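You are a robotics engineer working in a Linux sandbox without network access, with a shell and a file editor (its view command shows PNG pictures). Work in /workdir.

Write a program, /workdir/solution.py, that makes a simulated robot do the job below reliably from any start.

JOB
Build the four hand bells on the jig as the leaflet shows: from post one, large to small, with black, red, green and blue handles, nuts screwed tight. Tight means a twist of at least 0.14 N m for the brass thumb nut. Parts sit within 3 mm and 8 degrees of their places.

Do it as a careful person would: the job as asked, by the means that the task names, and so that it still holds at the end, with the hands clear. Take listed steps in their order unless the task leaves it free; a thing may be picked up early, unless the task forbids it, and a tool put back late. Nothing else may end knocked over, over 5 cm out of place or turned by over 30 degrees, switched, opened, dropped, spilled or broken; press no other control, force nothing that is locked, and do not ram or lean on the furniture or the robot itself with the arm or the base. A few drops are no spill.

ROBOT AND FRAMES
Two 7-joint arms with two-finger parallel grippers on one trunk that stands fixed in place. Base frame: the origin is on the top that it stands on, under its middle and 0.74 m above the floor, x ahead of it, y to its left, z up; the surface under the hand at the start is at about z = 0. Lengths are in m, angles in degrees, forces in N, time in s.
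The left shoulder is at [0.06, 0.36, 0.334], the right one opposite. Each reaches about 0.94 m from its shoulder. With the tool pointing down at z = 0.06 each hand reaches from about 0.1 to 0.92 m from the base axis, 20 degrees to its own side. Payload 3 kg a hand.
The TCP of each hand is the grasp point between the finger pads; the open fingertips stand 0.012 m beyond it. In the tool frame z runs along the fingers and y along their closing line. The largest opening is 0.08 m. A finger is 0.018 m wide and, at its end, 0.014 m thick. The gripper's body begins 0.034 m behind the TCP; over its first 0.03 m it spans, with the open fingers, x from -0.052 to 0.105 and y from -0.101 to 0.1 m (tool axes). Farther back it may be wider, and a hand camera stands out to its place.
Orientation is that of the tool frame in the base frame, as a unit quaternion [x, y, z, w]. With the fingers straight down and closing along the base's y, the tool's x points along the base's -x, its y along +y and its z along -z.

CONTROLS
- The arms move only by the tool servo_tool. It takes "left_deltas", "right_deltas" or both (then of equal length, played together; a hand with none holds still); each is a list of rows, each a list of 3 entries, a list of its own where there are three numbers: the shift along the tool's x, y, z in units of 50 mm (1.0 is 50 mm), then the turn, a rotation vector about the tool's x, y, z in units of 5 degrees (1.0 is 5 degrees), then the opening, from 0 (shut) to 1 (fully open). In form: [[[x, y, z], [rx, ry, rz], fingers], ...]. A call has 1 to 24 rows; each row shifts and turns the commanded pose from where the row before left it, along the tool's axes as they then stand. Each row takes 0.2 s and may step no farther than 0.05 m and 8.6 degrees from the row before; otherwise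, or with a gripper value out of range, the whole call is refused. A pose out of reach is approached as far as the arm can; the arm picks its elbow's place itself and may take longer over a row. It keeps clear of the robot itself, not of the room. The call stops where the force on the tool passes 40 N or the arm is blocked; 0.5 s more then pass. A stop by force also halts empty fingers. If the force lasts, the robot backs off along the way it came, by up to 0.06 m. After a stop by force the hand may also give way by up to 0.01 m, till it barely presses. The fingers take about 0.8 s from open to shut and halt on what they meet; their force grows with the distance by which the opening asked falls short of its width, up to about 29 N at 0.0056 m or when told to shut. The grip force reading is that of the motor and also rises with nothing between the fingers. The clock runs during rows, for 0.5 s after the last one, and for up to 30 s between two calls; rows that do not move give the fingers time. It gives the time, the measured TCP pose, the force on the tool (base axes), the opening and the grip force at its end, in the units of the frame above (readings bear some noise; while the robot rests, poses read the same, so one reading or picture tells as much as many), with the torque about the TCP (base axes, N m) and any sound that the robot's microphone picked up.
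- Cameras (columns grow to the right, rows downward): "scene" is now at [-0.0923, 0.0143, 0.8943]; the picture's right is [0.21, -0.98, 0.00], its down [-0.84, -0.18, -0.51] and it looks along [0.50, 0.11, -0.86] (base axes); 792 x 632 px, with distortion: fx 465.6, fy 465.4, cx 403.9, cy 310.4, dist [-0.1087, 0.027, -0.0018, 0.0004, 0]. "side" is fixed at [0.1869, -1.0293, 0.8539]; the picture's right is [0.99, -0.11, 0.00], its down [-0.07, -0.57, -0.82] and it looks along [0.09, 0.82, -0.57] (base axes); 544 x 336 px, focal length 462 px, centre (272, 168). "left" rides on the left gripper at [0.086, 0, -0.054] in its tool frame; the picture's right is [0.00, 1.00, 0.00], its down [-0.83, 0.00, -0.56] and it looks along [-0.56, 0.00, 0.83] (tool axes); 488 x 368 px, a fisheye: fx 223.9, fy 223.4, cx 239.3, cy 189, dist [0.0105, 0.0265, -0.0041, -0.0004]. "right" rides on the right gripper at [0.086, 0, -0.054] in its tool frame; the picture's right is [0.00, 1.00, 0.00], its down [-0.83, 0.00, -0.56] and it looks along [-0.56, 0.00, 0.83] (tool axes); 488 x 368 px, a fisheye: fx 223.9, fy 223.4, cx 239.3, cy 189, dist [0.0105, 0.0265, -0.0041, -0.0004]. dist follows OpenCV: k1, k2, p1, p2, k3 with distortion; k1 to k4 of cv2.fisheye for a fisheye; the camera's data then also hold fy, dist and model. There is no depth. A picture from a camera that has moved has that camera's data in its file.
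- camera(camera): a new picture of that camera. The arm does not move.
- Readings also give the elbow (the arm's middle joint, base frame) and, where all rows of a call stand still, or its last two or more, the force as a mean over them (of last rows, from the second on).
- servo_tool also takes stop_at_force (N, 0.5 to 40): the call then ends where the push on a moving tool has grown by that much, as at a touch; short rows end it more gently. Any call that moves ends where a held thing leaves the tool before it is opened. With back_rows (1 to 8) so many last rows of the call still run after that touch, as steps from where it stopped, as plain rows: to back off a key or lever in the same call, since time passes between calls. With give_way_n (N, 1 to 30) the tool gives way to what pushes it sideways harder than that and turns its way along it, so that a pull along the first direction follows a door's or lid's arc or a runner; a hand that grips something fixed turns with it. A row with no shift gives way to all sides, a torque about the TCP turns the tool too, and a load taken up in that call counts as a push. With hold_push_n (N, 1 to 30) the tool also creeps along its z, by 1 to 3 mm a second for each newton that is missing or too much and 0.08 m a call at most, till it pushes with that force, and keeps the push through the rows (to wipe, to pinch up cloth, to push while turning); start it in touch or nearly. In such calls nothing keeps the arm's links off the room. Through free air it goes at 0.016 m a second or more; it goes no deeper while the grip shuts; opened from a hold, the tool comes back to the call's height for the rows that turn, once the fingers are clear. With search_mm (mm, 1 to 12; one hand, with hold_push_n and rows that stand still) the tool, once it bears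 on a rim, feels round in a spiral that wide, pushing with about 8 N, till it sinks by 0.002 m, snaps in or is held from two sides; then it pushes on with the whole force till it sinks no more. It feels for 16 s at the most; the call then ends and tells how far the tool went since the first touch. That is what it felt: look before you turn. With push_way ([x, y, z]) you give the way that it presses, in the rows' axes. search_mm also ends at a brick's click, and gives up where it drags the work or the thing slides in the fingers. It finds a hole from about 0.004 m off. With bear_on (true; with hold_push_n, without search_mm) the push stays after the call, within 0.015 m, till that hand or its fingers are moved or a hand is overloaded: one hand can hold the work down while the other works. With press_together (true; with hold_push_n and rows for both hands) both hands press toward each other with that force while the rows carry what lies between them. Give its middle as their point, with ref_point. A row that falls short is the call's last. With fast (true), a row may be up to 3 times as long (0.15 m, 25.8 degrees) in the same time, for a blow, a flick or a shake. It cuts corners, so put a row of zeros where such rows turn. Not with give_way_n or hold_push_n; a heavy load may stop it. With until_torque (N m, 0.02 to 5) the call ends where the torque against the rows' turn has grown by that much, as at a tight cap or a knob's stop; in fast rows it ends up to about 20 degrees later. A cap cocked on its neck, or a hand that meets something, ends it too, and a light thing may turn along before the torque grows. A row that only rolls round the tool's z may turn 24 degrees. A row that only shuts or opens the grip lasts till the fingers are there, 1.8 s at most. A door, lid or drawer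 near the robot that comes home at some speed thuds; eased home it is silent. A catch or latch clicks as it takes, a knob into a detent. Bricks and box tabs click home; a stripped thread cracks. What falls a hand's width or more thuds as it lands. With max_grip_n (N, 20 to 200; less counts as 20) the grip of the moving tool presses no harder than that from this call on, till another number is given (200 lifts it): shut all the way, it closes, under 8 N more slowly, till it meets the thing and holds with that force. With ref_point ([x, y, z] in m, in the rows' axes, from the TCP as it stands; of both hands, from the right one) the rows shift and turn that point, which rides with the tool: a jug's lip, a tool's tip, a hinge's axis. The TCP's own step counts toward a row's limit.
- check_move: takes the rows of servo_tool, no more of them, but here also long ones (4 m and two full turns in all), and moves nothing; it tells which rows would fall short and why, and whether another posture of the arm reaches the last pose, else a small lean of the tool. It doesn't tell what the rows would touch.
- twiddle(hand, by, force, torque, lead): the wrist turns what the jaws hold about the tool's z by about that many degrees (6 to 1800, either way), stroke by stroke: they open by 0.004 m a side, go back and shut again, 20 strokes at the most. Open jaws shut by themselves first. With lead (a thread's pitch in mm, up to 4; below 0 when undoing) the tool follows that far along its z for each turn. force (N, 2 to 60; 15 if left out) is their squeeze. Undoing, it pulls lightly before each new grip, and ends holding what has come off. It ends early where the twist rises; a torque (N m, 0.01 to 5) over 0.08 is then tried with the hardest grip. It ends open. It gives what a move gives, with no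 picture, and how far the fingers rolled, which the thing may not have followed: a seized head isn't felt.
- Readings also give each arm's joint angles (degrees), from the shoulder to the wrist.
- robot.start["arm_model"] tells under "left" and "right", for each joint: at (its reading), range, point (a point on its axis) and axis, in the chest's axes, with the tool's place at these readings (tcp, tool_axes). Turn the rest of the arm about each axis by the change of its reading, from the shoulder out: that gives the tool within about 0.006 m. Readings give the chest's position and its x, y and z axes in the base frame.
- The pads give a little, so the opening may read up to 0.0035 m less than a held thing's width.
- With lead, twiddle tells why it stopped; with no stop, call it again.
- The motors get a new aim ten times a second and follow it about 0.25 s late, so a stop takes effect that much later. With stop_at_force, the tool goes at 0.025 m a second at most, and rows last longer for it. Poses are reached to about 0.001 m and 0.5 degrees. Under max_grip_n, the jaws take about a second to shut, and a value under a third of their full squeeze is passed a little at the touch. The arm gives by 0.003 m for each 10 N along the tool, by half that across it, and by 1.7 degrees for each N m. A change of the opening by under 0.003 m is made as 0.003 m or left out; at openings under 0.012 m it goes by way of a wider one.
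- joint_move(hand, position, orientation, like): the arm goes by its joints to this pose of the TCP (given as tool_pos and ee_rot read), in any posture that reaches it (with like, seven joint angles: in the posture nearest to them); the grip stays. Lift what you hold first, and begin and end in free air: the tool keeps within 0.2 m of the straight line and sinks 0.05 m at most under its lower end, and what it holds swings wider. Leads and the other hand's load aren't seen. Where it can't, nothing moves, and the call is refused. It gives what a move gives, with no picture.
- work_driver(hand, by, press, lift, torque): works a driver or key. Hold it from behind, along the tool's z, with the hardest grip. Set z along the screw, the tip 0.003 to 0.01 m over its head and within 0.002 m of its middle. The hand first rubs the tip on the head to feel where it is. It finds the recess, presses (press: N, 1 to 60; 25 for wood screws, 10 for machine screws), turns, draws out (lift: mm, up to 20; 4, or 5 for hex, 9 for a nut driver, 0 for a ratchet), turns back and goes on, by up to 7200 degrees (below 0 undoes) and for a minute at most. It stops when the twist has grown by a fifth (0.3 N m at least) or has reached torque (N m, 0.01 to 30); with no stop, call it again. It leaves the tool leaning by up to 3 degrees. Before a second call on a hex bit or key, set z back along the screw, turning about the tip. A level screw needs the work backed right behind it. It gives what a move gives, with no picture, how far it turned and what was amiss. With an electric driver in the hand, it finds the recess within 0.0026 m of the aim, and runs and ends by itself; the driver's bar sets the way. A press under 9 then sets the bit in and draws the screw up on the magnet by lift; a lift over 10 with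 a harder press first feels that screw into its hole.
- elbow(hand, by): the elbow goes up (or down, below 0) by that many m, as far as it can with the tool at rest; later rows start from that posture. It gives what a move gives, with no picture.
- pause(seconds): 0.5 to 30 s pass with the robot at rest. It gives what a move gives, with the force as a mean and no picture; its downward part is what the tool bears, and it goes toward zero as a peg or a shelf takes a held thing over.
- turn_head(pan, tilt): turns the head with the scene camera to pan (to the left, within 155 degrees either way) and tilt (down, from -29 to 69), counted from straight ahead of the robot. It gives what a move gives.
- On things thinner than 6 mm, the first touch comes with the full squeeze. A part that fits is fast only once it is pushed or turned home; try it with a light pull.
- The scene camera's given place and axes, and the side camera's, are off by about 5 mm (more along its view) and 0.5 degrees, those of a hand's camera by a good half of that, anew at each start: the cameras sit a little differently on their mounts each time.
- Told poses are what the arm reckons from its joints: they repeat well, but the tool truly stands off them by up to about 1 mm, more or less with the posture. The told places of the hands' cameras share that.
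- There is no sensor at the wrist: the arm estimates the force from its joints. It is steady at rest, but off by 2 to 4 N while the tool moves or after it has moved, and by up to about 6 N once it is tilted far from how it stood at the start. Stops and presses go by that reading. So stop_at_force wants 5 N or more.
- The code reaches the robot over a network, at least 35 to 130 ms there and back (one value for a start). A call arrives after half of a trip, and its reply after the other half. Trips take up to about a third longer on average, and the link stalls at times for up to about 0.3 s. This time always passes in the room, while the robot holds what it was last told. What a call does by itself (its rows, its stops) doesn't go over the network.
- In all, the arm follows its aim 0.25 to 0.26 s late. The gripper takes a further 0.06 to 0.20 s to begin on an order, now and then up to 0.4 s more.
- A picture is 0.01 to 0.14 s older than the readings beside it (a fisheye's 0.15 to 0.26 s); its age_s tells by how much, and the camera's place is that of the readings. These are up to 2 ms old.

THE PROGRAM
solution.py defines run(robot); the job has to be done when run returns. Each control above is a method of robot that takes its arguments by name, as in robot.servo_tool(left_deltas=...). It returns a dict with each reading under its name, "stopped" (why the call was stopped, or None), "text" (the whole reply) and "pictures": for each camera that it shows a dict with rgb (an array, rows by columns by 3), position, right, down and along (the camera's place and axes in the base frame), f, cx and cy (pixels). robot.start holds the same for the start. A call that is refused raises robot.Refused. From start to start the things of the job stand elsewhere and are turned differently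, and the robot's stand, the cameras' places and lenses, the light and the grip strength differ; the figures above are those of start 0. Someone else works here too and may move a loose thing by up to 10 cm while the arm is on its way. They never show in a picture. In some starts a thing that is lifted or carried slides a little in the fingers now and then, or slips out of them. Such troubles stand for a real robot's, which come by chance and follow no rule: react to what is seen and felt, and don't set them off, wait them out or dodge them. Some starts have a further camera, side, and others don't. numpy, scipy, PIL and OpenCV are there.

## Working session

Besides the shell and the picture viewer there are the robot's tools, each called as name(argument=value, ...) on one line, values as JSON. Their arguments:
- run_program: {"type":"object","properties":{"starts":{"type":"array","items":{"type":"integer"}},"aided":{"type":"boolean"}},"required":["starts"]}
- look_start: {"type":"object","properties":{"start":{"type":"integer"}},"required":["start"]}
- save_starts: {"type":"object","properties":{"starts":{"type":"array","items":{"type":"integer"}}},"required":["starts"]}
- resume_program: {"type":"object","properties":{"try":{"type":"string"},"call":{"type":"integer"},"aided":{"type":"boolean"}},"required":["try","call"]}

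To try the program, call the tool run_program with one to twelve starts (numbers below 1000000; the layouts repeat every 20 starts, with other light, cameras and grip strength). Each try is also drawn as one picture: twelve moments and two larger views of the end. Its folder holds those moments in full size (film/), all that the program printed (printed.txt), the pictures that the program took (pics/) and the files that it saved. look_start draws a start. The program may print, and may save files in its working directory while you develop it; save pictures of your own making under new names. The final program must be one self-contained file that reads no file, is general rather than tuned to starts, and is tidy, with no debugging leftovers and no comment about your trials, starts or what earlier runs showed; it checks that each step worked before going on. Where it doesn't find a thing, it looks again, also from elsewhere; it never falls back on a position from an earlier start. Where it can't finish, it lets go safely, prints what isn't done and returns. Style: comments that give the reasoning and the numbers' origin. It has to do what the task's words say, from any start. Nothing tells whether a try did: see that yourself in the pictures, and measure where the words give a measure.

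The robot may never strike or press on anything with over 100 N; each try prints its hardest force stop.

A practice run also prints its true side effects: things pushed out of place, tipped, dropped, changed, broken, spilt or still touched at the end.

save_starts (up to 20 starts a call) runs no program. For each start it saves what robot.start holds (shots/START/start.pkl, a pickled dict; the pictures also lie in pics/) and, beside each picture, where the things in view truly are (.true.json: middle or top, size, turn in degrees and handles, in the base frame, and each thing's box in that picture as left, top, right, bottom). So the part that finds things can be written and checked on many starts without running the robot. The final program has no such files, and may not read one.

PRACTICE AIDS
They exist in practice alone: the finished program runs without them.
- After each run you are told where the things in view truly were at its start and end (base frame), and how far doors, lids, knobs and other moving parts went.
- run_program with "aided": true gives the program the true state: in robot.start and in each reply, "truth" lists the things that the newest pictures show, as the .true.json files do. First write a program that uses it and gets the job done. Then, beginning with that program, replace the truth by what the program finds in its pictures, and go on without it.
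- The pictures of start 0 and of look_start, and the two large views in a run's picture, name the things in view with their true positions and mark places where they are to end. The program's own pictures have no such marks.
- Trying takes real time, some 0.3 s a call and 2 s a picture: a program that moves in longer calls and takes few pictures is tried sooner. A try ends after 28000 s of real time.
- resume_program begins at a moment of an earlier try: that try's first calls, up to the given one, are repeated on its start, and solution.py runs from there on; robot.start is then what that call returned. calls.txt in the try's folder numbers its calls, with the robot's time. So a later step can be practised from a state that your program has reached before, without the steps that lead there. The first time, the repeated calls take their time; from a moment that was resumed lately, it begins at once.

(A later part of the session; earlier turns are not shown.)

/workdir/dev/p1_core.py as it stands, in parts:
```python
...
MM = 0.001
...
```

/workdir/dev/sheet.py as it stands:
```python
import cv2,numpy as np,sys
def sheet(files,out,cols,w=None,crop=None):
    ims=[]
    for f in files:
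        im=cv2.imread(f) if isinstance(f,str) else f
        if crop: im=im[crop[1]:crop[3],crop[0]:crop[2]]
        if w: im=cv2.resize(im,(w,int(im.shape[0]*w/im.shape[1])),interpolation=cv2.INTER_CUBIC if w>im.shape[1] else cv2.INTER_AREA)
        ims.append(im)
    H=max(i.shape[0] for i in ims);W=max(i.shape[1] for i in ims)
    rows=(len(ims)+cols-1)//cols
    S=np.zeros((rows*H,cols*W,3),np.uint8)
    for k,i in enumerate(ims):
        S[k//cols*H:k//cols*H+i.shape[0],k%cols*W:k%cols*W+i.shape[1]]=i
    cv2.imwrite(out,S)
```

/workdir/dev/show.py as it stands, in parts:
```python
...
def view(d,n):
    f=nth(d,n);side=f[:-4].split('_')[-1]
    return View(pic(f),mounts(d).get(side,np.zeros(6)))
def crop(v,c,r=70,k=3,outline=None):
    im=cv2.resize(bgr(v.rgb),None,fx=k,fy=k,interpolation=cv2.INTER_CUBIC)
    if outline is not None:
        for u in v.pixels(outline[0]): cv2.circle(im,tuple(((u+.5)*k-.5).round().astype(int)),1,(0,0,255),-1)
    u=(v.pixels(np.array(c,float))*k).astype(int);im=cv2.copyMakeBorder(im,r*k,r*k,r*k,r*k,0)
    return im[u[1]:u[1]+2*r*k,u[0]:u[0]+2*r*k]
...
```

```bash
cd /workdir/dev; cat p5_plan.py p6_bench.py
```

```text
# ------------------------------------------------------------------------ keeping the hand clear

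def block(centre, top, radius=0.0, yaw=0.0, length=0.0, width=0.0):
    """An obstacle: all that lies under `top` and within `radius` of a level rectangle."""
    return [*centre[:2], *heading(yaw)[:2], length / 2, width / 2, radius, top]


def part_blocks(part):
    blocks = []
    for (low, low_radius), (high, high_radius) in zip(part.shape.profile, part.shape.profile[1:]):
        middle, radius = part.base + part.axis * (low + high) / 2, max(low_radius, high_radius)
        if part.upright:
            blocks.append(block(middle, part.base[2] + high, radius))
        else:
            blocks.append(block(middle, middle[2] + radius, 0, bearing(part.axis), high - low, 2 * radius))
    return blocks


def rim_blocks(tray):
    length, width = tray.length - RIM_WIDTH, tray.width - RIM_WIDTH
    return [block(tray.point(side * along / 2, side * across / 2, 0), RIM_TOP, RIM_WIDTH / 2, tray.yaw, length - along, width - across)
            for side in (-1, 1) for along, across in ((length, 0), (0, width))]


# The robot itself: the head's pole with its foot, and the first links of the arms.
ROBOT_BLOCKS = [block([0, 0], 1.0, 0.06), block([0.04, 0], 0.06, 0.03, 0, 0.06),
                *(block(shoulder, 0.45, 0.105) for shoulder in SHOULDER.values())]


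def clearance(points, blocks):
    """The least distance from points to blocks, or 5 cm if it is more; negative inside one."""
    x, y, cos, sin, half_length, half_width, radius, top = blocks.T
    middle = points.mean(0)
    reach = np.linalg.norm(points - middle, axis=1).max() + 0.05
    near = (np.hypot(x - middle[0], y - middle[1]) < reach + half_length + half_width + radius) & (top > points[:, 2].min() - 0.05)
    x, y, cos, sin, half_length, half_width, radius, top = blocks[near].T
    dx, dy = points[:, :1] - x, points[:, 1:2] - y
    beside = np.hypot(np.maximum(abs(dx * cos + dy * sin) - half_length, 0), np.maximum(abs(dy * cos - dx * sin) - half_width, 0))
    return np.maximum(beside - radius, points[:, 2:] - top).min(initial=0.05)


def box_points(xs, ys, zs, spacing):
    """Points on the faces of a box; its bounds and their spacing are in mm."""
    steps = [np.linspace(low, high, 1 + math.ceil(abs(high - low) / spacing)) for low, high in (xs, ys, zs)]
    grid = np.stack(np.meshgrid(*steps, indexing="ij"), -1) * MM
    inside = np.zeros(grid.shape[:3], bool)
    inside[1:-1, 1:-1, 1:-1] = True
    return grid[~inside]


FINGERTIP, FINGER_HALF_WIDTH = 0.012, 0.009
# The hand behind its fingers, in tool axes, as measured in pictures: the palm, the box on its
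# back, the camera with its bracket, and the arm's last link.
HAND_BODY = np.vstack([box_points((-20, 20), (-103, 103), (-60, -34), 10), box_points((-30, 30), (-103, 103), (-100, -60), 20),
                       box_points((-52, -26), (-16, 16), (-80, -38), 10), box_points((20, 70), (-16, 16), (-80, -57), 10),
                       box_points((80, 92), (-16, 16), (-80, -45), 10), box_points((92, 105), (-16, 16), (-80, -60), 10),
                       *(circle(-z * UP, radius, 24)[0] for z, radius in ((0.1, 0.045), (0.125, 0.088), (0.2, 0.088)))])


@cache
def finger_points(width, opening):
    """The room that the fingers need to close from an opening to a width. They thicken upward."""
    one = np.vstack([box_points((-9, 9), (width / MM / 2, opening / MM / 2 + thickness), zs, 3.5)
                     for zs, thickness in (((-5, 12), 14), ((-13, -5), 20), ((-34, -13), 26))])
    return np.vstack([one, one * [1, -1, 1]])


def finger_drop(pitch):
    """How far the fingers' lowest corner hangs under the TCP."""
    return FINGERTIP * math.cos(math.radians(pitch)) + FINGER_HALF_WIDTH * abs(math.sin(math.radians(pitch)))


def reach_merit(side, point, axes):
    """How easily an arm reaches a pose and the one above it at the travel height; -inf if not."""
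    return min(25, *(best_posture(side, at(point, z), axes)[1] for z in (point[2], max(point[2], TRAVEL_Z))))


def room_merit(point, axes, width, opening, blocks):
    """How much room the hand has at a pose; -inf if it has none. The fingers' places are known to
    a millimetre or two, the rest of the hand and what it passes only to several."""
    fingers = clearance(point + finger_points(width, opening) @ axes.T, blocks)
    if fingers <= 0:
        return -math.inf
    body = point + HAND_BODY @ axes.T
    rest = min(clearance(body, blocks), body[:, 2].min() - TRAY_FLOOR)
    return 40 * min(fingers / (5 * MM), 1) + 40 * min(rest / (20 * MM), 1) if rest > 4 * MM else -math.inf


@dataclass
class Grip:
    """A way of holding a part: the TCP's pose, the part's width there and the opening to come in with."""
    side: str
    point: np.ndarray
    yaw: float
    pitch: float
    width: float
    opening: float
    merit: float = 0.0

    @property
    def axes(self):
        return hand_axes(self.yaw, self.pitch)


def best_of(options, blocks, wanted=lambda grip: True):
    """The grip with the most merit, to which reach and room are added; None if none will do."""
    reachable = [replace(grip, merit=grip.merit + reach_merit(grip.side, grip.point, grip.axes)) for grip in options]
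    best = None
    for grip in sorted(reachable, key=lambda grip: -grip.merit):
        bar = best.merit if best else -math.inf
        if grip.merit + 80 <= bar or grip.merit == -math.inf:
            break
        grip.merit += room_merit(grip.point, grip.axes, grip.width, grip.opening, blocks)
        if grip.merit > bar and wanted(grip):
            best = grip
    return best
# ------------------------------------------------------------------ what is known of the table

TRAYS = {"felt": (CUP_TRAY_SIZE, HOLDERS), "card": (SMALL_TRAY_SIZE, PEGS)}
SMALL_PARTS = [FERRULE, *HANDLES, NUT]


class Bench:
    """The two arms and all that the cameras have shown so far."""

    def __init__(self, robot):
        self.robot = robot
        self.arms = {side: Arm(robot, side) for side in SHOULDER}
        self.jig, self.trays, self.clutter = None, {}, np.zeros((0, 3))
        self.loose = {colour: [] for colour in TRAYS}  # the parts last seen in and around each tray
        self.bells = [[] for _ in range(4)]  # the parts on each post

    def blocks(self, spare=()):
        """Everything that the hand has to miss, but for the parts in `spare`."""
        jig, cup_tray, small_tray = self.jig, self.trays["felt"], self.trays["card"]
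        blocks = [*ROBOT_BLOCKS, *rim_blocks(cup_tray), *rim_blocks(small_tray),
                  block(jig.centre, PLATE_TOP, 0, jig.yaw, jig.length, jig.width)]
        blocks += [block(post_top(jig, index), POST_TOP, 0, jig.yaw, POST_WIDTH, POST_WIDTH) for index in range(4)]
        blocks += [block(cup_tray.point(*place, 0), HOLDER_TOP, 0, cup_tray.yaw, HOLDER_WIDTH, HOLDER_WIDTH) for place in HOLDERS]
        blocks += [block(small_tray.point(*place, 0), PEG_TOP, 2.5 * MM) for place in PEGS]
        blocks += [block(cell, cell[2], CLUTTER_CELL / 2) for cell in self.clutter]
        for parts in (*self.loose.values(), *self.bells):
            blocks += [piece for part in parts if all(part is not other for other in spare) for piece in part_blocks(part)]
        return np.array(blocks)

    def floor_under(self, point):
        """The height that a loose part rests at; None on the jig, the clutter and the robot."""
        on_clutter = (np.linalg.norm(self.clutter[:, :2] - point[:2], axis=1) < 0.7 * CLUTTER_CELL).any()
        if on_clutter or self.jig.holds(point, 5 * MM) or clearance(at(point, 0)[None], np.array(ROBOT_BLOCKS)) < 0:
            return None
        return TRAY_FLOOR if any(tray.holds(point) for tray in self.trays.values()) else 0.0

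    def park(self, arm):
        """Swings an arm out to its own side, clear of the other arm and of the head's view."""
        if not arm.parked:
            yaw = 55 if arm.side == "left" else -55
            arm.move(at(arm.point, max(arm.point[2], PARK_Z)))
            arm.go(at(SHOULDER[arm.side] + 0.45 * heading(yaw), PARK_Z), hand_axes(yaw))
            arm.parked = True

    def take(self, side):
        """One arm works at a time, while the other is parked."""
        for arm in self.arms.values():
            if arm.side != side:
                self.park(arm)
        self.arms[side].parked = False
        return self.arms[side]

    def view_of(self, target, distance, yaw, lean, sides=tuple(SHOULDER)):
        """A picture by whichever open hand gets its camera to the given place most easily."""
        options = []
        for side, turn, pitch in product(sides, range(-60, 61, 15), range(0, 46, 9)):
            point, _ = viewpoint(target, distance, yaw + turn, lean, pitch)
            # The optical axis leans 34 degrees at pitch 0; the lower part of the picture shows the hand.
            off_centre = abs(lean + pitch - 25)
            options.append(Grip(side, point, yaw + turn, pitch, FULL_OPENING, FULL_OPENING,
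                                -abs(turn) - 2 * off_centre + (20 if not self.arms[side].parked else 0)))
        pose = best_of(options, self.blocks())
        if pose is None:
            raise Trouble(f"no hand gets a view of {np.round(target, 2)}")
        arm = self.take(pose.side)
        arm.opening = FULL_OPENING
        arm.go(pose.point, pose.axes)
        return arm.look()

    def overview(self, centre, distance=0.28):
        """Two pictures from above, from places apart, so that heights show and highlights move."""
        side = min(SHOULDER, key=lambda side: apart(centre, SHOULDER[side]))
        radial = bearing(centre - SHOULDER[side])
        return [self.view_of(at(centre + way * 0.04 * heading(radial + 90), 0), distance, radial + way * 25, 0, [side])
                for way in (-1, 1)]

    def look_from_head(self):
        """Finds the jig, the trays and the clutter roughly, to about a centimetre."""
        for arm in self.arms.values():
            self.park(arm)
        for pan, tilt in ((10, 66), (25, 60), (-10, 60)):
            self.robot.turn_head(pan=pan, tilt=tilt)
            time.sleep(0.3)
            view = View(self.robot.camera(camera="scene")["pictures"]["scene"])
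            middle = np.array([0.35, 0.1, 0])
            jig = find_frame(view, "jig", JIG_SIZE, PLATE_TOP, middle, 0.6)
            trays = {colour: find_frame(view, colour, size, TRAY_FLOOR, middle, 0.6) for colour, (size, _) in TRAYS.items()}
            if jig and all(trays.values()):
                self.jig, self.trays, self.clutter = jig, trays, find_clutter(view, [jig, *trays.values()])
                return
        raise Trouble("the jig and its two trays are not in sight")

    def calibrate(self, colour):
        """Looks a tray over with the nearer hand, and finds how that hand's camera is mounted."""
        side = min(SHOULDER, key=lambda side: apart(self.trays[colour].centre, SHOULDER[side]))
        arm, views = self.arms[side], []
        for distance in (0.34, 0.28, 0.31):
            views += self.overview(self.trays[colour].centre, distance)
            arm.mount, sharpness = fit_mount(views)
            if len(views) > 2 and sharpness > 0.6:
                self.stock(colour, [View(view.picture, arm.mount) for view in views[-2:]])
                return
        raise Trouble(f"the {side} camera does not show its own fingers clearly")

    def read_jig(self):
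        """Looks at both long sides of the jig. The digits are on one, and run from left to right."""
        for distance in (0.19, 0.22):
            yaws = self.jig.yaw + 90, self.jig.yaw - 90
            views = [self.view_of(at(self.jig.centre - self.jig.width / 2 * heading(yaw), 0.012), distance, yaw, 30) for yaw in yaws]
            self.jig, strength = refit_frame(views, self.jig, jig_outline, 0.018)
            contrasts = [digit_contrast(view, self.jig) for view in views]
            if strength > 0.35 and abs(contrasts[0] - contrasts[1]) > 0.12:
                if contrasts[1] > contrasts[0]:
                    self.jig = self.jig.reversed()
                return
        raise Trouble("the digits on the jig cannot be made out")

    def stock(self, colour, views, centre=None):
        """Notes the parts that views show around a place, by default their tray."""
        if centre is None:
            size, fittings = TRAYS[colour]
            self.trays[colour] = find_tray(views, colour, size, fittings, self.trays[colour].centre) or self.trays[colour]
        tray = self.trays[colour]
        placed = [part.shape for bell in self.bells for part in bell]
        shapes = [shape for shape in (CUPS if colour == "felt" else SMALL_PARTS)
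                  if placed.count(shape) < (4 if shape in (FERRULE, NUT) else 1)]
        seen = find_parts(views, shapes, tray.centre if centre is None else centre, self.floor_under)
        if colour == "felt" and centre is None:
            seen += find_rods(views, tray)
        elsewhere = [] if centre is None else [part for part in self.loose[colour] if apart(part.base, centre) > SEARCH_HALF]
        self.loose[colour] = seen + elsewhere

    def sightings(self, shape):
        """Yields the loose parts of a shape: first those by their tray, then any others on the table."""
        colour = "card" if shape in SMALL_PARTS else "felt"
        home = self.trays[colour].centre
        (_, low), (_, high) = (tray.centre[:2] for tray in sorted(self.trays.values(), key=lambda tray: tray.centre[1]))
        places = [np.array([x, y, 0]) for x in (0.24, 0.46) for y in np.linspace(low - 0.1, high + 0.1, 5)]
        for place in [None] + sorted(places, key=lambda place: apart(place, home)):
            try:
                self.stock(colour, self.overview(home if place is None else place), place)
            except Trouble:
                continue
            yield from [part for part in self.loose[colour]
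                        if part.shape is shape and (place is None or apart(part.base, place) < SEARCH_HALF)]
```

```bash
cd /workdir/dev; cat p7_job.py dbg.py lib.py show.py
```

```text
# ------------------------------------------------------------------------------------- the job

# The leaflet's steps in order, each for posts one to four.
LEAFLET = [[ROD] * 4, CUPS, [FERRULE] * 4, HANDLES, [NUT] * 4]
ROD_TIP = POST_TOP + ROD.height
SHANK_LENGTH = 0.013
CUP_TOP = 0.075  # every cup hangs by its crown on the rod's collar
NUT_START = 5.5 * MM  # how far a nut slips onto the rod before its thread takes
PALM_ROOM = 0.027  # how far a rod may come up between the fingers; the palm is 0.034 behind the TCP
FLOOR_GAP = 1.5 * MM
THREAD_PITCH_MM = 0.8
NUT_TORQUE = 0.2  # N m; well over the 0.14 asked for, and under what makes the pads slip
# Offsets (forward, sideways) in mm to try when a part does not go on. Forward comes first, since
# a picture tells distance less well than direction. A bore finds the rod from about 1.3 mm off.
PECKS = [(0, 0), (1.4, 0), (-1.4, 0), (0.6, 1.3), (-0.6, -1.3), (-0.6, 1.3), (0.6, -1.3),
         (2.9, 0), (-2.9, 0), (2.1, 1.4), (-2.1, -1.4), (-2.1, 1.4), (2.1, -1.4)]


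def grip_height(shape):
    """Where a part is taken, from its base: where it is widest and straight-sided."""
    if shape in CUPS:
        return shape.height - 0.014
    return {ROD: 0.059, FERRULE: 0.005, NUT: 0.0055}.get(shape, 0.040)


def home_height(shape):
    """Where a part's base comes to rest on the bell; for the nut, before it is screwed down."""
    if shape in CUPS:
        return CUP_TOP - shape.height
    return {ROD: POST_TOP, FERRULE: CUP_TOP, NUT: ROD_TIP - NUT_START}.get(shape, CUP_TOP + FERRULE.height)


def entry_height(shape):
    """Where a part's base is when it meets the post's top or the rod's tip."""
    if shape in CUPS:
        return ROD_TIP - shape.height + 3 * MM
    return POST_TOP + SHANK_LENGTH if shape is ROD else ROD_TIP


def hover(grip, top):
    """Where the hand looks from at a thing's top: that then lies straight ahead of the fingers,
    and in the clear over them in the picture."""
    rise = max(0.055, 0.08 - top[2])
    return top + rise * (UP + math.tan(math.radians(grip.pitch)) * heading(grip.yaw))


class Builder(Bench):
    """The steps of the job."""

    def __init__(self, robot):
        super().__init__(robot)
        self.failed_grips = []
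        self.grip, self.held = None, None  # the last grip, and the part in it in tool axes

    # Picking up.

    def untried(self, grip):
        """The grip, with less merit if one like it has failed."""
        alike = sum(apart(grip.point, old.point) < 0.012 and abs(wrap(grip.yaw - old.yaw, 180)) < 25 for old in self.failed_grips)
        return replace(grip, merit=grip.merit - 60 * alike)

    def standing_grip(self, part, index):
        """The best grip on a standing part from which it can also be put on its post."""
        height, top = grip_height(part.shape), part.base + part.shape.height * UP
        width = 2 * part.shape.radius_at(height)
        options = []
        for side, yaw, pitch in product(SHOULDER, range(0, 360, 15), (0, 15, 30, 45, -15)):
            point = part.base + max(height, finger_drop(pitch) + FLOOR_GAP) * UP
            for spare, shift in ((12, 0), (6, 0), (8, 3), (8, -3)):
                merit = spare - 4 * abs(shift) - 0.4 * abs(pitch) - 20 * self.arms[side].parked
                options.append(self.untried(Grip(side, point + shift * MM * heading(yaw), yaw, pitch, width, width + spare * MM, merit)))
        blocks = self.blocks([part])

        def workable(grip):
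            above = hover(grip, top)
            sight = np.linspace(top, above + grip.axes @ CAMERA_IN_TOOL, 20)
            return (clearance(sight[1:], blocks) > 4 * MM and best_of([replace(grip, point=above)], blocks)
                    and self.placing(grip, part.seen_from(grip.point, grip.axes), index))

        return best_of(options, blocks, workable)

    def pick_standing(self, part, grip):
        arm = self.take(grip.side)
        arm.opening = grip.opening
        arm.go(hover(grip, part.base + part.shape.height * UP), grip.axes)
        seen, strength = fit_standing([arm.look()], part.shape, part.base, 6 * MM)
        log("hover", part, seen, strength, grip)
        if strength < 0.45:
            raise Trouble(f"the {part.shape.name} is not where it was seen")
        self.close_on(seen, replace(grip, point=grip.point + seen.base - part.base))
        self.forget(part)

    def close_on(self, part, grip):
        """Comes straight down round a part, takes it and lifts it."""
        arm = self.arms[grip.side]
        arm.set_fingers(grip.opening)
        arm.move(at(grip.point, arm.point[2]))
        arm.move(at(grip.point, part.hoops()[..., 2].max() + finger_drop(grip.pitch) + 5 * MM))
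        if not arm.lower_to(grip.point[2]):
            raise Trouble(f"a finger met something beside the {part.shape.name}")
        # The fingers centre the part between them; along the pads it stays where it stood.
        self.grip, self.held = grip, part.seen_from(arm.reached, grip.axes)
        self.held.base[1] -= (self.held.base + self.held.axis * grip_height(part.shape))[1]
        gap = arm.set_fingers(0)
        log("gap", part, gap, grip)
        if not -3.5 * MM < gap - grip.width < 1.5 * MM:
            self.let_go()
            raise Trouble(f"the fingers closed to {gap / MM:.1f} mm on the {part.shape.name}")
        arm.move(at(arm.point, TRAVEL_Z))
        self.check_hold()

    def check_hold(self):
        arm = self.arms[self.grip.side]
        if arm.reading("finger_gap") < max(self.grip.width - 5 * MM, 2 * MM):
            raise Trouble(f"the {self.held.shape.name} slipped out of the fingers")

    def let_go(self):
        self.arms[self.grip.side].set_fingers(self.grip.width + 0.012)
        self.held = None

    def forget(self, part):
        self.loose = {colour: [other for other in parts if other is not part] for colour, parts in self.loose.items()}

    # Putting on.

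    def axis_of(self, index):
        """The top of the post, or the tip of the rod in it, as last seen."""
        bell = self.bells[index]
        return at(bell[0].base, ROD_TIP) if bell else post_top(self.jig, index)

    def placing(self, grip, held, index):
        """The hand's best pose for letting a held part go on a post; None if there is none."""
        shape, lift = held.shape, -(grip.axes @ held.base)[2]
        base = at(self.axis_of(index), max(home_height(shape), ROD_TIP - PALM_ROOM - lift if self.bells[index] else 0))
        # The rod's square shank stands square to its tray, and has to be square to the jig.
        yaws = grip.yaw + self.jig.yaw - self.trays["felt"].yaw + np.arange(0, 360, 90) if shape is ROD else range(0, 360, 15)
        # Looking across the jig, the camera has the plain table behind the rod.
        options = [replace(grip, point=base - hand_axes(yaw, grip.pitch) @ held.base, yaw=yaw, opening=grip.width + 0.012,
                           merit=15 * abs(math.sin(math.radians(yaw - self.jig.yaw)))) for yaw in yaws]
        return best_of(options, self.blocks(self.bells[index]),
                       lambda pose: reach_merit(pose.side, self.aiming_point(pose, held, index), pose.axes) > -math.inf)

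    def aiming_point(self, pose, held, index):
        """The hand's place for a look at the post or rod: the held part is above and beyond it."""
        lowest = self.axis_of(index)[2] + 0.015 + (ROD_HANG if held.shape is ROD else 0)
        return at(self.axis_of(index), lowest) + (held.shape.radius + 0.012) * heading(pose.yaw) - pose.axes @ held.base

    def aim(self, view, index):
        """Where a view shows the post's top or the rod's tip."""
        bell, expected = self.bells[index], self.axis_of(index)
        if not bell:
            shift, strength = fit_shift([(view, post_outline(self.jig, index))], 6 * MM)
        else:
            tip = TIP.outline(view, expected - TIP.height * UP)
            rough, strength = fit_shift([(view, joined(tip, bell[-1].shape.outline(view, at(expected, bell[-1].base[2]))))], 6 * MM)
            shift = rough + fit_shift([(view, (tip[0] + rough, tip[1]))], 1.5 * MM)[0]
        log("aim", index, expected, shift, strength)
        if strength < 0.35:
            raise Trouble(f"post {index + 1} is not where it was seen")
        return expected + shift

    def put_on(self, index):
        """Feels the held part into the post or onto its rod, and lets go of it as low as the palm allows."""
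        arm, held = self.arms[self.grip.side], self.held
        pose = self.placing(self.grip, held, index)
        if pose is None:
            raise Trouble(f"the hand finds no room over post {index + 1}")
        arm.go(self.aiming_point(pose, held, index), pose.axes)
        self.check_hold()
        target = self.aim(arm.look(), index)
        entry = at(target, entry_height(held.shape)) - pose.axes @ held.base
        arm.move(at(entry, arm.point[2]))
        scale = 2.0 if held.shape in CUPS else 1.0
        for count, (forward, sideways) in enumerate(PECKS):
            spot = entry + scale * MM * (forward * heading(pose.yaw) + sideways * heading(pose.yaw + 90))
            arm.centre_on(spot + 4 * MM * UP)
            arm.lower_to(entry[2] - 7.5 * MM, step=2 * MM)
            self.check_hold()
            log("peck", count, (arm.reached - entry), arm.reply["stopped"])
            if arm.reached[2] < entry[2] - 4 * MM:
                break
            arm.move(at(arm.point, entry[2] + 4 * MM))
        else:
            raise Trouble(f"the {held.shape.name} does not go on post {index + 1}")
        if arm.reached[2] > pose.point[2] + 1 * MM:
            arm.lower_to(pose.point[2] - 0.5 * MM)
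        log("down", arm.reached - pose.point, arm.reply["stopped"])
        if held.shape is ROD and arm.reached[2] > pose.point[2] + 4 * MM:
            raise Trouble(f"the rod does not go home in post {index + 1}")
        self.let_go()
        self.confirm(Part(held.shape, at(target, home_height(held.shape)), UP), index, pose)

    def confirm(self, part, index, pose):
        """Looks whether a part that was let go is in its place, and notes it there."""
        arm = self.arms[pose.side]
        above = hover(pose, at(part.base, max(ROD_TIP, part.base[2] + part.shape.height)))
        arm.move(at(arm.point, above[2]))
        arm.move(above)
        seen, strength = fit_standing([arm.look()], part.shape, part.base, 3 * MM)
        log("confirm", part, seen, strength, pose)
        if strength < 0.35:
            raise Trouble(f"the {part.shape.name} is not on post {index + 1}")
        self.bells[index].append(seen)

    # Parts that lie on their side.

    def lying_grip(self, part):
        """The best grip on a lying part: if there is room, one from which it can be stood up."""
        shape, floor, along = part.shape, self.floor_under(part.middle), bearing(part.axis)
        low, high = pitch_range(shape)
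        options = []
        for side, turn, pitch, tips in product(SHOULDER, (0, 180, 90, -90), (45, 35, 25, 12, 0, -12, -22, -30), (floor, RIM_TOP)):
            across = turn in (0, 180)
            centre = part.base + part.axis * grip_height(shape) if across else part.middle
            width = 2 * shape.radius_at(grip_height(shape)) if across else shape.height
            # The hand draws back along its fingers till they clear the floor or the rim.
            back = max(0, tips + FLOOR_GAP + finger_drop(pitch) - centre[2]) / math.cos(math.radians(pitch))
            if width > 0.06 or back > FINGERTIP + 0.15 * shape.radius:
                continue
            tilt = max(0, 90 - (pitch - low if turn == 0 else high - pitch)) if across else 90
            merit = 200 - 2 * tilt if tilt <= safe_tilt(shape) and tips == floor else -4 * back / MM - abs(pitch)
            for spare, shift in ((12, 0), (7, 0)) if across else ((10, 0), (8, 3), (8, -3)):
                point = centre - back * hand_axes(along + turn, pitch)[:, 2] + shift * MM * heading(along + turn)
                options.append(self.untried(Grip(side, point, along + turn, pitch, width, width + spare * MM,
                                                 merit + spare - 20 * self.arms[side].parked)))
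        return best_of(options, self.blocks([part]))

    def stand_up(self, part):
        """Turns a lying part upright, or first lays it where there is room for that."""
        side = min(SHOULDER, key=lambda side: apart(part.base, SHOULDER[side]))
        view = self.view_of(part.middle, 0.17, bearing(part.base - SHOULDER[side]), 0, [side])
        seen, fit = fit_pose([view], part.shape, part.middle, self.floor_under(part.middle))
        log("lying", part, seen, fit)
        if fit < 0.45 or seen.upright:
            raise Trouble(f"the {part.shape.name} does not lie as it seemed to")
        part.base, part.axis = seen.base, seen.axis
        grip = self.lying_grip(part)
        if grip is None:
            raise Trouble(f"the hand finds no room at the lying {part.shape.name}")
        self.failed_grips.append(grip)
        self.take(grip.side).go(at(grip.point, grip.point[2] + 0.07), grip.axes)
        self.close_on(part, grip)
        self.failed_grips.pop()
        self.forget(part)
        self.set_down()

    def set_down(self):
        """Puts the held part on a free spot: upright if the hand can turn it so far, else lying with
        its top away from the arm, which is how it is stood up most easily."""
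        grip, held, blocks = self.grip, self.held, self.blocks()
        arm, tray = self.arms[grip.side], self.trays["card" if held.shape in SMALL_PARTS else "felt"]
        spots = [at(spot, self.floor_under(spot)) for spot in level_grid(tray.centre, 0.24, 0.02).reshape(-1, 3)
                 if self.floor_under(spot) is not None and self.on_table(spot)]

        def appeal(spot):
            room = clearance(spot[None], blocks) - held.shape.radius
            return min(room, 0.035) - 0.1 * apart(spot, tray.centre) - 0.3 * max(0, 0.4 - apart(spot, SHOULDER[grip.side]))

        options = []
        for spot, yaw, pitch in product(sorted(spots, key=appeal)[-12:], range(0, 360, 20), {grip.pitch, *range(-50, 66, 5)}):
            part = held.carried(np.zeros(3), hand_axes(yaw, pitch))
            tilt = math.degrees(math.acos(min(1, part.axis[2])))
            if tilt <= safe_tilt(held.shape):
                merit = 300 - 3 * tilt
            elif pitch == grip.pitch:
                merit = -abs(wrap(bearing(part.axis) - bearing(spot - SHOULDER[grip.side])))
            else:
                continue
            lift = max(-part.hoops()[..., 2].min(), finger_drop(pitch) + 0.5 * MM) + 0.5 * MM
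            options.append(replace(grip, point=spot + lift * UP - at(part.middle, 0), yaw=yaw, pitch=pitch,
                                   opening=grip.width + 0.012, merit=merit + 2000 * appeal(spot)))
        pose = best_of(options, blocks)
        log("set_down", pose, held.carried(pose.point, pose.axes) if pose else None)
        if pose is None:
            raise Trouble(f"there is no room to put the {held.shape.name} down")
        arm.go(pose.point + 0.03 * UP, pose.axes)
        self.check_hold()
        arm.lower_to(pose.point[2], step=3 * MM)
        self.let_go()
        arm.move(arm.point + 0.06 * UP)

    def on_table(self, point):
        """The table surely reaches from the robot's foot as far as its two trays do."""
        centres = np.array([tray.centre for tray in self.trays.values()])
        return (STAND_FRONT + 0.04 < point[0] < centres[:, 0].max() + 0.12
                and centres[:, 1].min() - 0.1 < point[1] < centres[:, 1].max() + 0.1)

    # Screwing.

    def tighten(self, index):
        """Takes the nut on a rod from straight above and screws it down on the handle."""
        nut = self.bells[index][-1]
        width = 2 * NUT.radius
        options = [Grip(side, nut.base + 0.011 * UP, yaw, 0, width, width + 0.012, -20 * self.arms[side].parked)
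                   for side, yaw in product(SHOULDER, range(0, 360, 15))]
        blocks = self.blocks(self.bells[index])
        # The hand needs room to roll for its strokes.
        grip = best_of(options, blocks, lambda grip: all(best_of([replace(grip, yaw=grip.yaw + turn)], blocks) for turn in (-80, -40, 40, 80)))
        if grip is None:
            raise Trouble(f"no hand can turn the nut on post {index + 1}")
        arm = self.take(grip.side)
        arm.opening = grip.opening
        arm.go(hover(grip, nut.base + NUT.height * UP), grip.axes)
        seen, strength = fit_standing([arm.look()], NUT, nut.base, 4 * MM)
        log("hover", nut, seen, strength, grip)
        arm.move(at(seen.base, arm.point[2]))
        if not arm.lower_to(grip.point[2]):
            raise Trouble(f"a finger met the nut on post {index + 1}")
        for _ in range(6):
            arm.reply = self.robot.twiddle(hand=arm.side, by=900, lead=THREAD_PITCH_MM, torque=NUT_TORQUE)
            log("twiddle", arm.reply["stopped"], arm.reply["text"])
            if arm.reply["stopped"]:
                break
        arm.take_stock()
        arm.set_fingers(grip.opening)
        arm.move(at(arm.point, TRAVEL_Z))

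    # The steps.

    def add(self, shape, index):
        """One try at getting a part on its post. Returns False if it only got a part stood up."""
        for part in self.sightings(shape):
            if not part.upright:
                self.stand_up(part)
                return False
            grip = self.standing_grip(part, index)
            if grip:
                self.failed_grips.append(grip)
                self.pick_standing(part, grip)
                self.put_on(index)
                self.failed_grips.pop()
                return True
        raise Trouble(f"no {shape.name} is within reach")

    def recover(self):
        """Frees the hands after a step went wrong."""
        for arm in self.arms.values():
            arm.move(at(arm.point, max(arm.point[2], TRAVEL_Z)))
        if self.held:
            try:
                self.check_hold()
            except Trouble:
                self.held = None
            else:
                self.set_down()

    def persist(self, shape, index):
        for _ in range(8):
            try:
                if self.add(shape, index):
                    return True
            except Trouble as trouble:
                print(f"{trouble}; trying again")
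                self.recover()
        return False


def pitch_range(shape):
    """How far the hand can pitch with a standing part's grip before its camera or its back meets the floor."""
    return (-45, 60) if grip_height(shape) > 0.03 else (-30, 45)


def safe_tilt(shape):
    """A part let go at this tilt falls back on its base: two thirds of the angle at which it would tip."""
    return 2 / 3 * math.degrees(math.atan2(shape.profile[0, 1], 0.45 * shape.height)) if shape not in HANDLES else 6


def run(robot):
    builder = Builder(robot)
    builder.look_from_head()
    for colour in TRAYS:
        builder.calibrate(colour)
    builder.read_jig()
    for step, shapes in enumerate(LEAFLET):
        for index, shape in enumerate(shapes):
            if len(builder.bells[index]) == step and builder.persist(shape, index) and shape is NUT:
                builder.tighten(index)
    for arm in builder.arms.values():
        builder.park(arm)
    print([len(bell) for bell in builder.bells])
# ---- development only
import json as _json
_LOG=[]
def _f(x):
    if isinstance(x,Part): return f"{x.shape.name}@{_f(x.base)}"+("" if x.axis[2]>0.999 else f"ax{bearing(x.axis):.0f}/{math.degrees(math.acos(x.axis[2])):.0f}")
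    if isinstance(x,Grip): return f"<{x.side[0]} {_f(x.point)} y{x.yaw:.0f} p{x.pitch:.0f} o{(x.opening-x.width)*1e3:.0f} m{x.merit:.0f}>"
    if isinstance(x,np.ndarray): return "("+",".join(f"{v*1e3:.1f}" for v in x.ravel())+")"
    if isinstance(x,(float,np.floating)): return f"{x:.4f}"
    return str(x)
_N=[0,0]
def log(*a):
    with open('log.txt','a') as f: f.write(f"c{_N[0]} p{_N[1]} "+" ".join(_f(x) for x in a)+"\n")
class _Spy:
    def __init__(s,r): s.r=r;s.start=r.start;s.Refused=r.Refused
    def __getattr__(s,n):
        def f(**k):
            out=getattr(s.r,n)(**k);_N[0]+=1
            if n=='camera':_N[1]+=1
            if out.get('stopped'): log('STOP',n,out['stopped'])
            if 'sound' in out.get('text','').lower() or 'heard' in out.get('text','').lower(): log('SOUND',[l for l in out['text'].split('\n') if 'sound' in l.lower() or 'heard' in l.lower()])
            if n=='camera' and out.get('truth'):
                with open('truth.jsonl','a') as g: g.write(_json.dumps([_N[1],out['truth']])+'\n')
            return out
        return f
_print=print
def print(*a): log('PRINT',*a);_print(*a)
_cal=Bench.calibrate
def _cal2(self,c):
    _cal(self,c);log('mounts',_json.dumps({s:a.mount.tolist() for s,a in self.arms.items()}))
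Bench.calibrate=_cal2
_st=Bench.stock
def _st2(self,c,*a):
    _st(self,c,*a);log('stock',self.trays[c].centre,round(self.trays[c].yaw,1),*self.loose[c])
Bench.stock=_st2
_rj=Bench.read_jig
def _rj2(self):
    _rj(self);log('jig',self.jig.centre,self.jig.yaw)
Bench.read_jig=_rj2
_run=run
def run(robot):
    t=time.process_time()
    try:_run(_Spy(robot))
    finally: log('cpu',time.process_time()-t)
import glob,json,sys,numpy as np,cv2
np.set_printoptions(precision=2,suppress=True,linewidth=170)
import os
for f in sorted(glob.glob('/workdir/dev/p[0-9]_*.py')): exec(compile(open(f).read(),f,'exec'))
from sheet import sheet
def log(*a): pass
def pic(png):
    p=json.load(open(png[:-4]+'.json')); p['rgb']=cv2.imread(png)[...,::-1].copy(); return p
def survey(d):
    s=json.load(open(d+'/survey.json'));P={}
    for f in sorted(glob.glob(d+'/pics/*.png'))[4:]:
        p=pic(f)
        if 'scene' in f: P['scene']=p;continue
        for t,pos in s['tags']:
            if t not in P and np.allclose(pos,p['position'],atol=2e-4): P[t]=p;break
    return P,s['truth']
def bgr(x): return np.clip(x,0,255).astype(np.uint8)[...,::-1].copy()
STARTS=(0,3,7,8,12,13,16)
_M={}
def calibrated(s,run='012'):
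    d=f'/workdir/runs/{run}_start{s}';P,T=survey(d);A=json.load(open(d+'/survey.json'))['aims'];V={'scene':View(P['scene'])}
    for side,use,off in(('right',('tray0','tray1','digit0'),[85.9,0.3,-54.9]),('left',('cups0','cups1','rod_0'),[86.2,0,-53.6])):
        vs=[View(P[t]) for t in use];v=vs[-1]
        C=np.array([[0,1,0],[-0.826,0,-0.5636],[-0.5636,0,0.826]]);R=v.axes.T@C
        m,e=fit_mount(vs);_M[s,side]=m,e
        for t in P:
            if t!='scene' and (side=='left')==('cup' in t or 'rod' in t): V[t]=View(P[t],m);V[t].tool=V[t].axes.T@C
    return V,T,A
def sideview(v,o,x0,x1,y0,y1,s=8,g=0.7):
    d=np.array(o)-v.eye;d[2]=0;d=unit(d);ex=np.array([d[1],-d[0],0])
    a=np.arange(x0,x1,1/s);b=np.arange(y1,y0,-1/s);A,B=np.meshgrid(a,b)
    im=bgr(255*(v.sample(v.rgb,np.array(o)+(A[...,None]*ex+B[...,None]*UP)*1e-3)/230)**g)
    for x in range(-60,60,5):
        for y in range(0,200,5):
            if x0<=x<x1 and y0<=y<y1:
                cv2.circle(im,(int((x-x0)*s),int((y1-y)*s)),1,(0,0,255) if x else (255,255,0),-1)
                if y%10==0: cv2.putText(im,str(y),(0,int((y1-y)*s)+4),0,0.4,(0,0,255))
    return im
import sys,glob
from lib import *
def pics(d): return sorted(glob.glob(f'/workdir/runs/{d}/pics/*.png'),key=lambda f:(int(f.split('/')[-1].split('_')[0]),f))
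def nth(d,n):
    P=[f for f in pics(d) if not f.split('/')[-1].startswith('000_')]
    return P[n-1]
def mounts(d):
    l=[l for l in open(f'/workdir/runs/{d}/log.txt') if ' mounts ' in l][-1]
    return {k:np.array(v) for k,v in json.loads(l.split('mounts ')[1]).items()}
def view(d,n):
    f=nth(d,n);side=f[:-4].split('_')[-1]
    return View(pic(f),mounts(d).get(side,np.zeros(6)))
def crop(v,c,r=70,k=3,outline=None):
    im=cv2.resize(bgr(v.rgb),None,fx=k,fy=k,interpolation=cv2.INTER_CUBIC)
    if outline is not None:
        for u in v.pixels(outline[0]): cv2.circle(im,tuple(((u+.5)*k-.5).round().astype(int)),1,(0,0,255),-1)
    u=(v.pixels(np.array(c,float))*k).astype(int);im=cv2.copyMakeBorder(im,r*k,r*k,r*k,r*k,0)
    return im[u[1]:u[1]+2*r*k,u[0]:u[0]+2*r*k]
if __name__=='__main__':
    ims=[]
    for n in sys.argv[2:]:
        im=cv2.imread(nth(sys.argv[1],int(n)));cv2.putText(im,n,(5,20),0,0.7,(0,255,255),2);ims.append(im)
    sheet(ims,'a.png',3,488)
```

```bash
cd /workdir/dev; cut -c1-190 ../runs/013_start0/log.txt | grep -v " stock\| rod 0" | head -90
```

```text
c23 p5 mounts {"left": [0.0021169570773713012, -0.002579626767451725, 0.005900303184435295, 0.001073402205782268, -0.00023506940594345815, -0.0028177551784911597], "right": [0.0, 0.0, 0.0, 0
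c41 p9 mounts {"left": [0.0021169570773713012, -0.002579626767451725, 0.005900303184435295, 0.001073402205782268, -0.00023506940594345815, -0.0028177551784911597], "right": [0.00040142745498
c49 p11 jig (295.5,191.0,0.0) -90.0000
c63 p14 hover rod@(430.5,419.8,46.0) rod@(429.4,420.8,46.0) 0.6969 <l (430.5,419.8,105.0) y270 p30 o12 m105>
c68 p14 gap rod@(429.4,420.8,46.0) 0.0047 <l (429.4,420.8,105.0) y270 p30 o12 m105>
c72 p15 aim 0 (295.5,309.5,70.0) (0.0,-3.7,0.0) 0.6792
c75 p15 peck 0 (-0.4,-0.4,-7.5) None
c76 p15 down (-0.5,-3.7,-0.0) None
c80 p16 confirm rod@(295.5,305.8,70.0) rod@(295.2,306.0,70.0) 0.5975 <l (295.4,309.5,128.8) y360 p30 o12 m117>
c92 p19 hover rod@(428.6,470.3,46.0) rod@(429.3,469.4,46.0) 0.5297 <l (428.6,470.3,105.0) y30 p-15 o12 m111>
c97 p19 gap rod@(429.3,469.4,46.0) 0.0047 <l (429.3,469.4,105.0) y30 p-15 o12 m111>
c101 p20 aim 1 (295.5,230.5,70.0) (0.5,-2.3,0.0) 0.5817
c105 p20 peck 0 (0.3,-0.2,-8.0) None
c106 p20 down (0.7,-2.7,-0.1) None
c110 p21 confirm rod@(296.0,228.2,70.0) rod@(295.8,228.4,70.0) 0.4428 <l (295.2,231.1,128.8) y120 p-15 o12 m94>
c122 p24 hover rod@(430.1,519.9,46.0) rod@(429.7,520.0,46.0) 0.6767 <l (430.1,519.9,105.0) y240 p0 o12 m117>
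c127 p24 gap rod@(429.7,520.0,46.0) 0.0047 <l (429.7,520.0,105.0) y240 p0 o12 m117>
c131 p25 aim 2 (295.5,151.5,70.0) (-0.3,0.7,0.0) 0.6598
c135 p25 peck 0 (0.3,-0.7,-7.2) None
c136 p25 down (-0.0,-0.2,-0.1) None
c140 p26 confirm rod@(295.2,152.2,70.0) rod@(295.3,151.3,70.0) 0.3461 <l (295.6,151.7,128.9) y240 p0 o12 m84>
c140 p26 PRINT the rod is not on post 3; trying again
c153 p29 hover rod@(430.4,569.7,46.0) rod@(429.5,569.3,46.0) 0.4083 <l (430.4,569.7,105.0) y0 p0 o12 m117>
c153 p29 PRINT the rod is not where it was seen; trying again
c166 p32 hover rod@(430.3,569.8,46.0) rod@(429.8,569.7,46.0) 0.4490 <l (430.3,569.8,105.0) y30 p0 o12 m117>
c166 p32 PRINT the rod is not where it was seen; trying again
c179 p35 hover rod@(430.3,569.7,46.0) rod@(429.9,569.9,46.0) 0.5340 <l (430.3,569.7,105.0) y60 p0 o12 m117>
c184 p35 gap rod@(429.9,569.9,46.0) 0.0047 <l (429.9,569.9,105.0) y60 p0 o12 m117>
c188 p36 aim 2 (295.5,151.5,70.0) (1.4,0.6,0.0) 0.2957
c188 p36 PRINT post 3 is not where it was seen; trying again
c190 p36 set_down <l (434.6,334.5,59.4) y340 p0 o12 m422> rod@(434.5,334.5,0.5)
c193 p36 STOP servo_tool stopped in row 3 (left hand): the force on the tool changed by as much as was asked; the commanded pose now lies on the row's line, as far along as the tool got
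c285 p58 PRINT no rod is within reach; trying again
c379 p80 PRINT no rod is within reach; trying again
c473 p102 PRINT no rod is within reach; trying again
c567 p124 PRINT no rod is within reach; trying again
c661 p146 PRINT no rod is within reach; trying again
c755 p168 PRINT no rod is within reach; trying again
c849 p190 PRINT no rod is within reach; trying again
c943 p212 PRINT no rod is within reach; trying again
c1037 p234 PRINT no rod is within reach; trying again
c1131 p256 PRINT no rod is within reach; trying again
c1225 p278 PRINT no rod is within reach; trying again
c1319 p300 PRINT no rod is within reach; trying again
c1335 p303 hover largest cup@(350.1,446.7,6.0) largest cup@(349.6,446.4,6.0) 0.6871 <l (350.1,446.7,41.0) y300 p30 o12 m94>
c1340 p303 gap largest cup@(349.6,446.4,6.0) 0.0409 <l (349.6,446.4,41.0) y300 p30 o12 m94>
c1344 p304 aim 0 (295.2,306.0,147.0) (-1.0,0.3,0.0) 0.4709
c1348 p304 peck 0 (0.2,-0.7,-7.9) None
c1349 p304 down (-1.0,-0.3,-1.0) None
c1353 p305 confirm largest cup@(294.2,306.3,26.0) largest cup@(296.2,306.2,26.0) 0.5338 <l (295.6,306.1,120.0) y15 p30 o12 m107>
c1365 p308 hover large cup@(280.4,525.6,6.0) large cup@(279.2,525.7,6.0) 0.5622 <l (280.4,525.6,37.0) y225 p-15 o12 m98>
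c1370 p308 gap large cup@(279.2,525.7,6.0) 0.0386 <l (279.2,525.7,37.0) y225 p-15 o12 m98>
c1374 p309 aim 1 (295.8,228.4,147.0) (-0.3,-0.1,0.0) 0.5834
c1378 p309 peck 0 (-0.6,-0.7,-8.1) None
c1379 p309 down (-0.8,-0.8,-1.3) None
c1383 p310 confirm large cup@(295.5,228.3,30.0) large cup@(295.1,229.1,30.0) 0.4100 <l (295.6,228.5,120.0) y150 p-15 o12 m103>
c1397 p313 hover ferrule@(354.7,-77.8,6.0) ferrule@(354.6,-76.9,6.0) 0.7194 <r (354.7,-77.8,19.5) y225 p0 o12 m110>
c1402 p313 gap ferrule@(354.6,-76.9,6.0) 0.0184 <r (354.6,-76.9,19.5) y225 p0 o12 m110>
c1406 p314 aim 0 (295.2,306.0,147.0) (0.8,1.7,0.0) 0.5563
c1409 p314 STOP servo_tool stopped in row 6 (right hand): the force on the tool changed by as much as was asked; the commanded pose now lies on the row's line, as far along as the tool got
c1409 p314 peck 0 (-0.0,0.8,0.6) stopped in row 6 (right hand): the force on the tool changed by as much as was asked; the commanded pose now lies on the row's line, as far along as the tool
c1413 p314 STOP servo_tool stopped in row 6 (right hand): the force on the tool changed by as much as was asked; the commanded pose now lies on the row's line, as far along as the tool got
c1413 p314 peck 1 (2.1,1.8,-0.3) stopped in row 6 (right hand): the force on the tool changed by as much as was asked; the commanded pose now lies on the row's line, as far along as the tool
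c1416 p314 peck 2 (-1.0,-0.5,-7.9) None
c1417 p314 down (0.2,1.0,-1.0) None
c1421 p315 confirm ferrule@(296.0,307.7,75.0) ferrule@(295.7,306.0,75.0) 0.8346 <r (295.2,306.0,120.0) y45 p0 o12 m116>
c1433 p318 hover ferrule@(304.4,-131.7,6.0) ferrule@(304.8,-130.7,6.0) 0.7933 <r (304.4,-131.7,19.5) y75 p0 o12 m114>
c1438 p318 gap ferrule@(304.8,-130.7,6.0) 0.0182 <r (304.8,-130.7,19.5) y75 p0 o12 m114>
c1442 p319 aim 1 (295.8,228.4,147.0) (-0.7,1.0,0.0) 0.5520
c1445 p319 peck 0 (0.1,-0.0,-7.8) None
c1446 p319 down (-0.6,1.2,-0.1) None
c1450 p320 confirm ferrule@(295.1,229.4,75.0) ferrule@(294.9,229.3,75.0) 0.8292 <r (296.0,228.6,120.0) y45 p0 o12 m116>
c1462 p323 hover black handle@(230.5,-251.0,0.0) black handle@(232.0,-249.6,0.0) 0.6537 <r (230.5,-251.0,40.0) y60 p45 o12 m94>
c1467 p323 gap black handle@(232.0,-249.6,0.0) 0.0215 <r (232.0,-249.6,40.0) y60 p45 o12 m94>
c1471 p324 aim 0 (295.2,306.0,147.0) (-0.3,1.1,0.0) 0.6644
c1474 p324 peck 0 (0.1,-0.3,-8.4) None
c1475 p324 down (0.1,1.0,-0.2) None
c1479 p325 confirm black handle@(294.9,307.1,85.0) black handle@(294.1,307.3,85.0) 0.6830 <r (295.2,306.0,124.2) y0 p45 o12 m107>
c1500 p330 hover red handle@(411.5,-64.1,6.0) red handle@(409.8,-62.4,6.0) 0.7343 <r (411.5,-64.1,46.0) y0 p0 o12 m117>
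c1505 p330 gap red handle@(409.8,-62.4,6.0) 0.0203 <r (409.8,-62.4,46.0) y0 p0 o12 m117>
c1509 p331 aim 1 (295.8,228.4,147.0) (0.2,0.7,0.0) 0.5911
c1513 p331 peck 0 (0.2,0.0,-7.1) None
c1514 p331 down (0.5,0.9,0.3) None
c1518 p332 confirm red handle@(296.0,229.1,85.0) red handle@(296.4,229.9,85.0) 0.6497 <r (296.1,228.7,124.6) y45 p0 o12 m116>
c1530 p335 hover nut@(259.5,-96.5,6.0) nut@(255.6,-90.7,6.0) 0.0477 <r (259.5,-96.5,19.5) y0 p0 o12 m117>
c1530 p335 PRINT the nut is not where it was seen; trying again
c1543 p338 hover nut@(252.0,-154.0,6.0) nut@(253.3,-152.7,6.0) 0.5166 <r (252.0,-154.0,21.4) y90 p15 o6 m100>
c1548 p338 gap nut@(253.3,-152.7,6.0) 0.0196 <r (253.3,-152.7,21.4) y90 p15 o6 m100>
c1552 p339 aim 0 (295.2,306.0,147.0) (-0.6,1.6,0.0) 0.7830
c1555 p339 STOP servo_tool stopped in row 6 (right hand): the force on the tool changed by as much as was asked; the commanded pose now lies on the row's line, as far along as the tool got
```

```bash
cd /workdir/dev; cat > t.py <<'E'
from show import *
d='013_start0'
ims=[]
for n,c in ((304,(295.2,306,125)),(309,(295.8,228.4,125)),(314,(295.2,306,125)),(324,(295.2,306,125)),(339,(295.2,306,135)),(26,(295.3,151.3,110))):
    v=view(d,n);ims.append(crop(v,np.array(c)*MM,55,4))
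sheet(ims,'a.png',3,440)
E
python t.py
```

```text
(no output)
```

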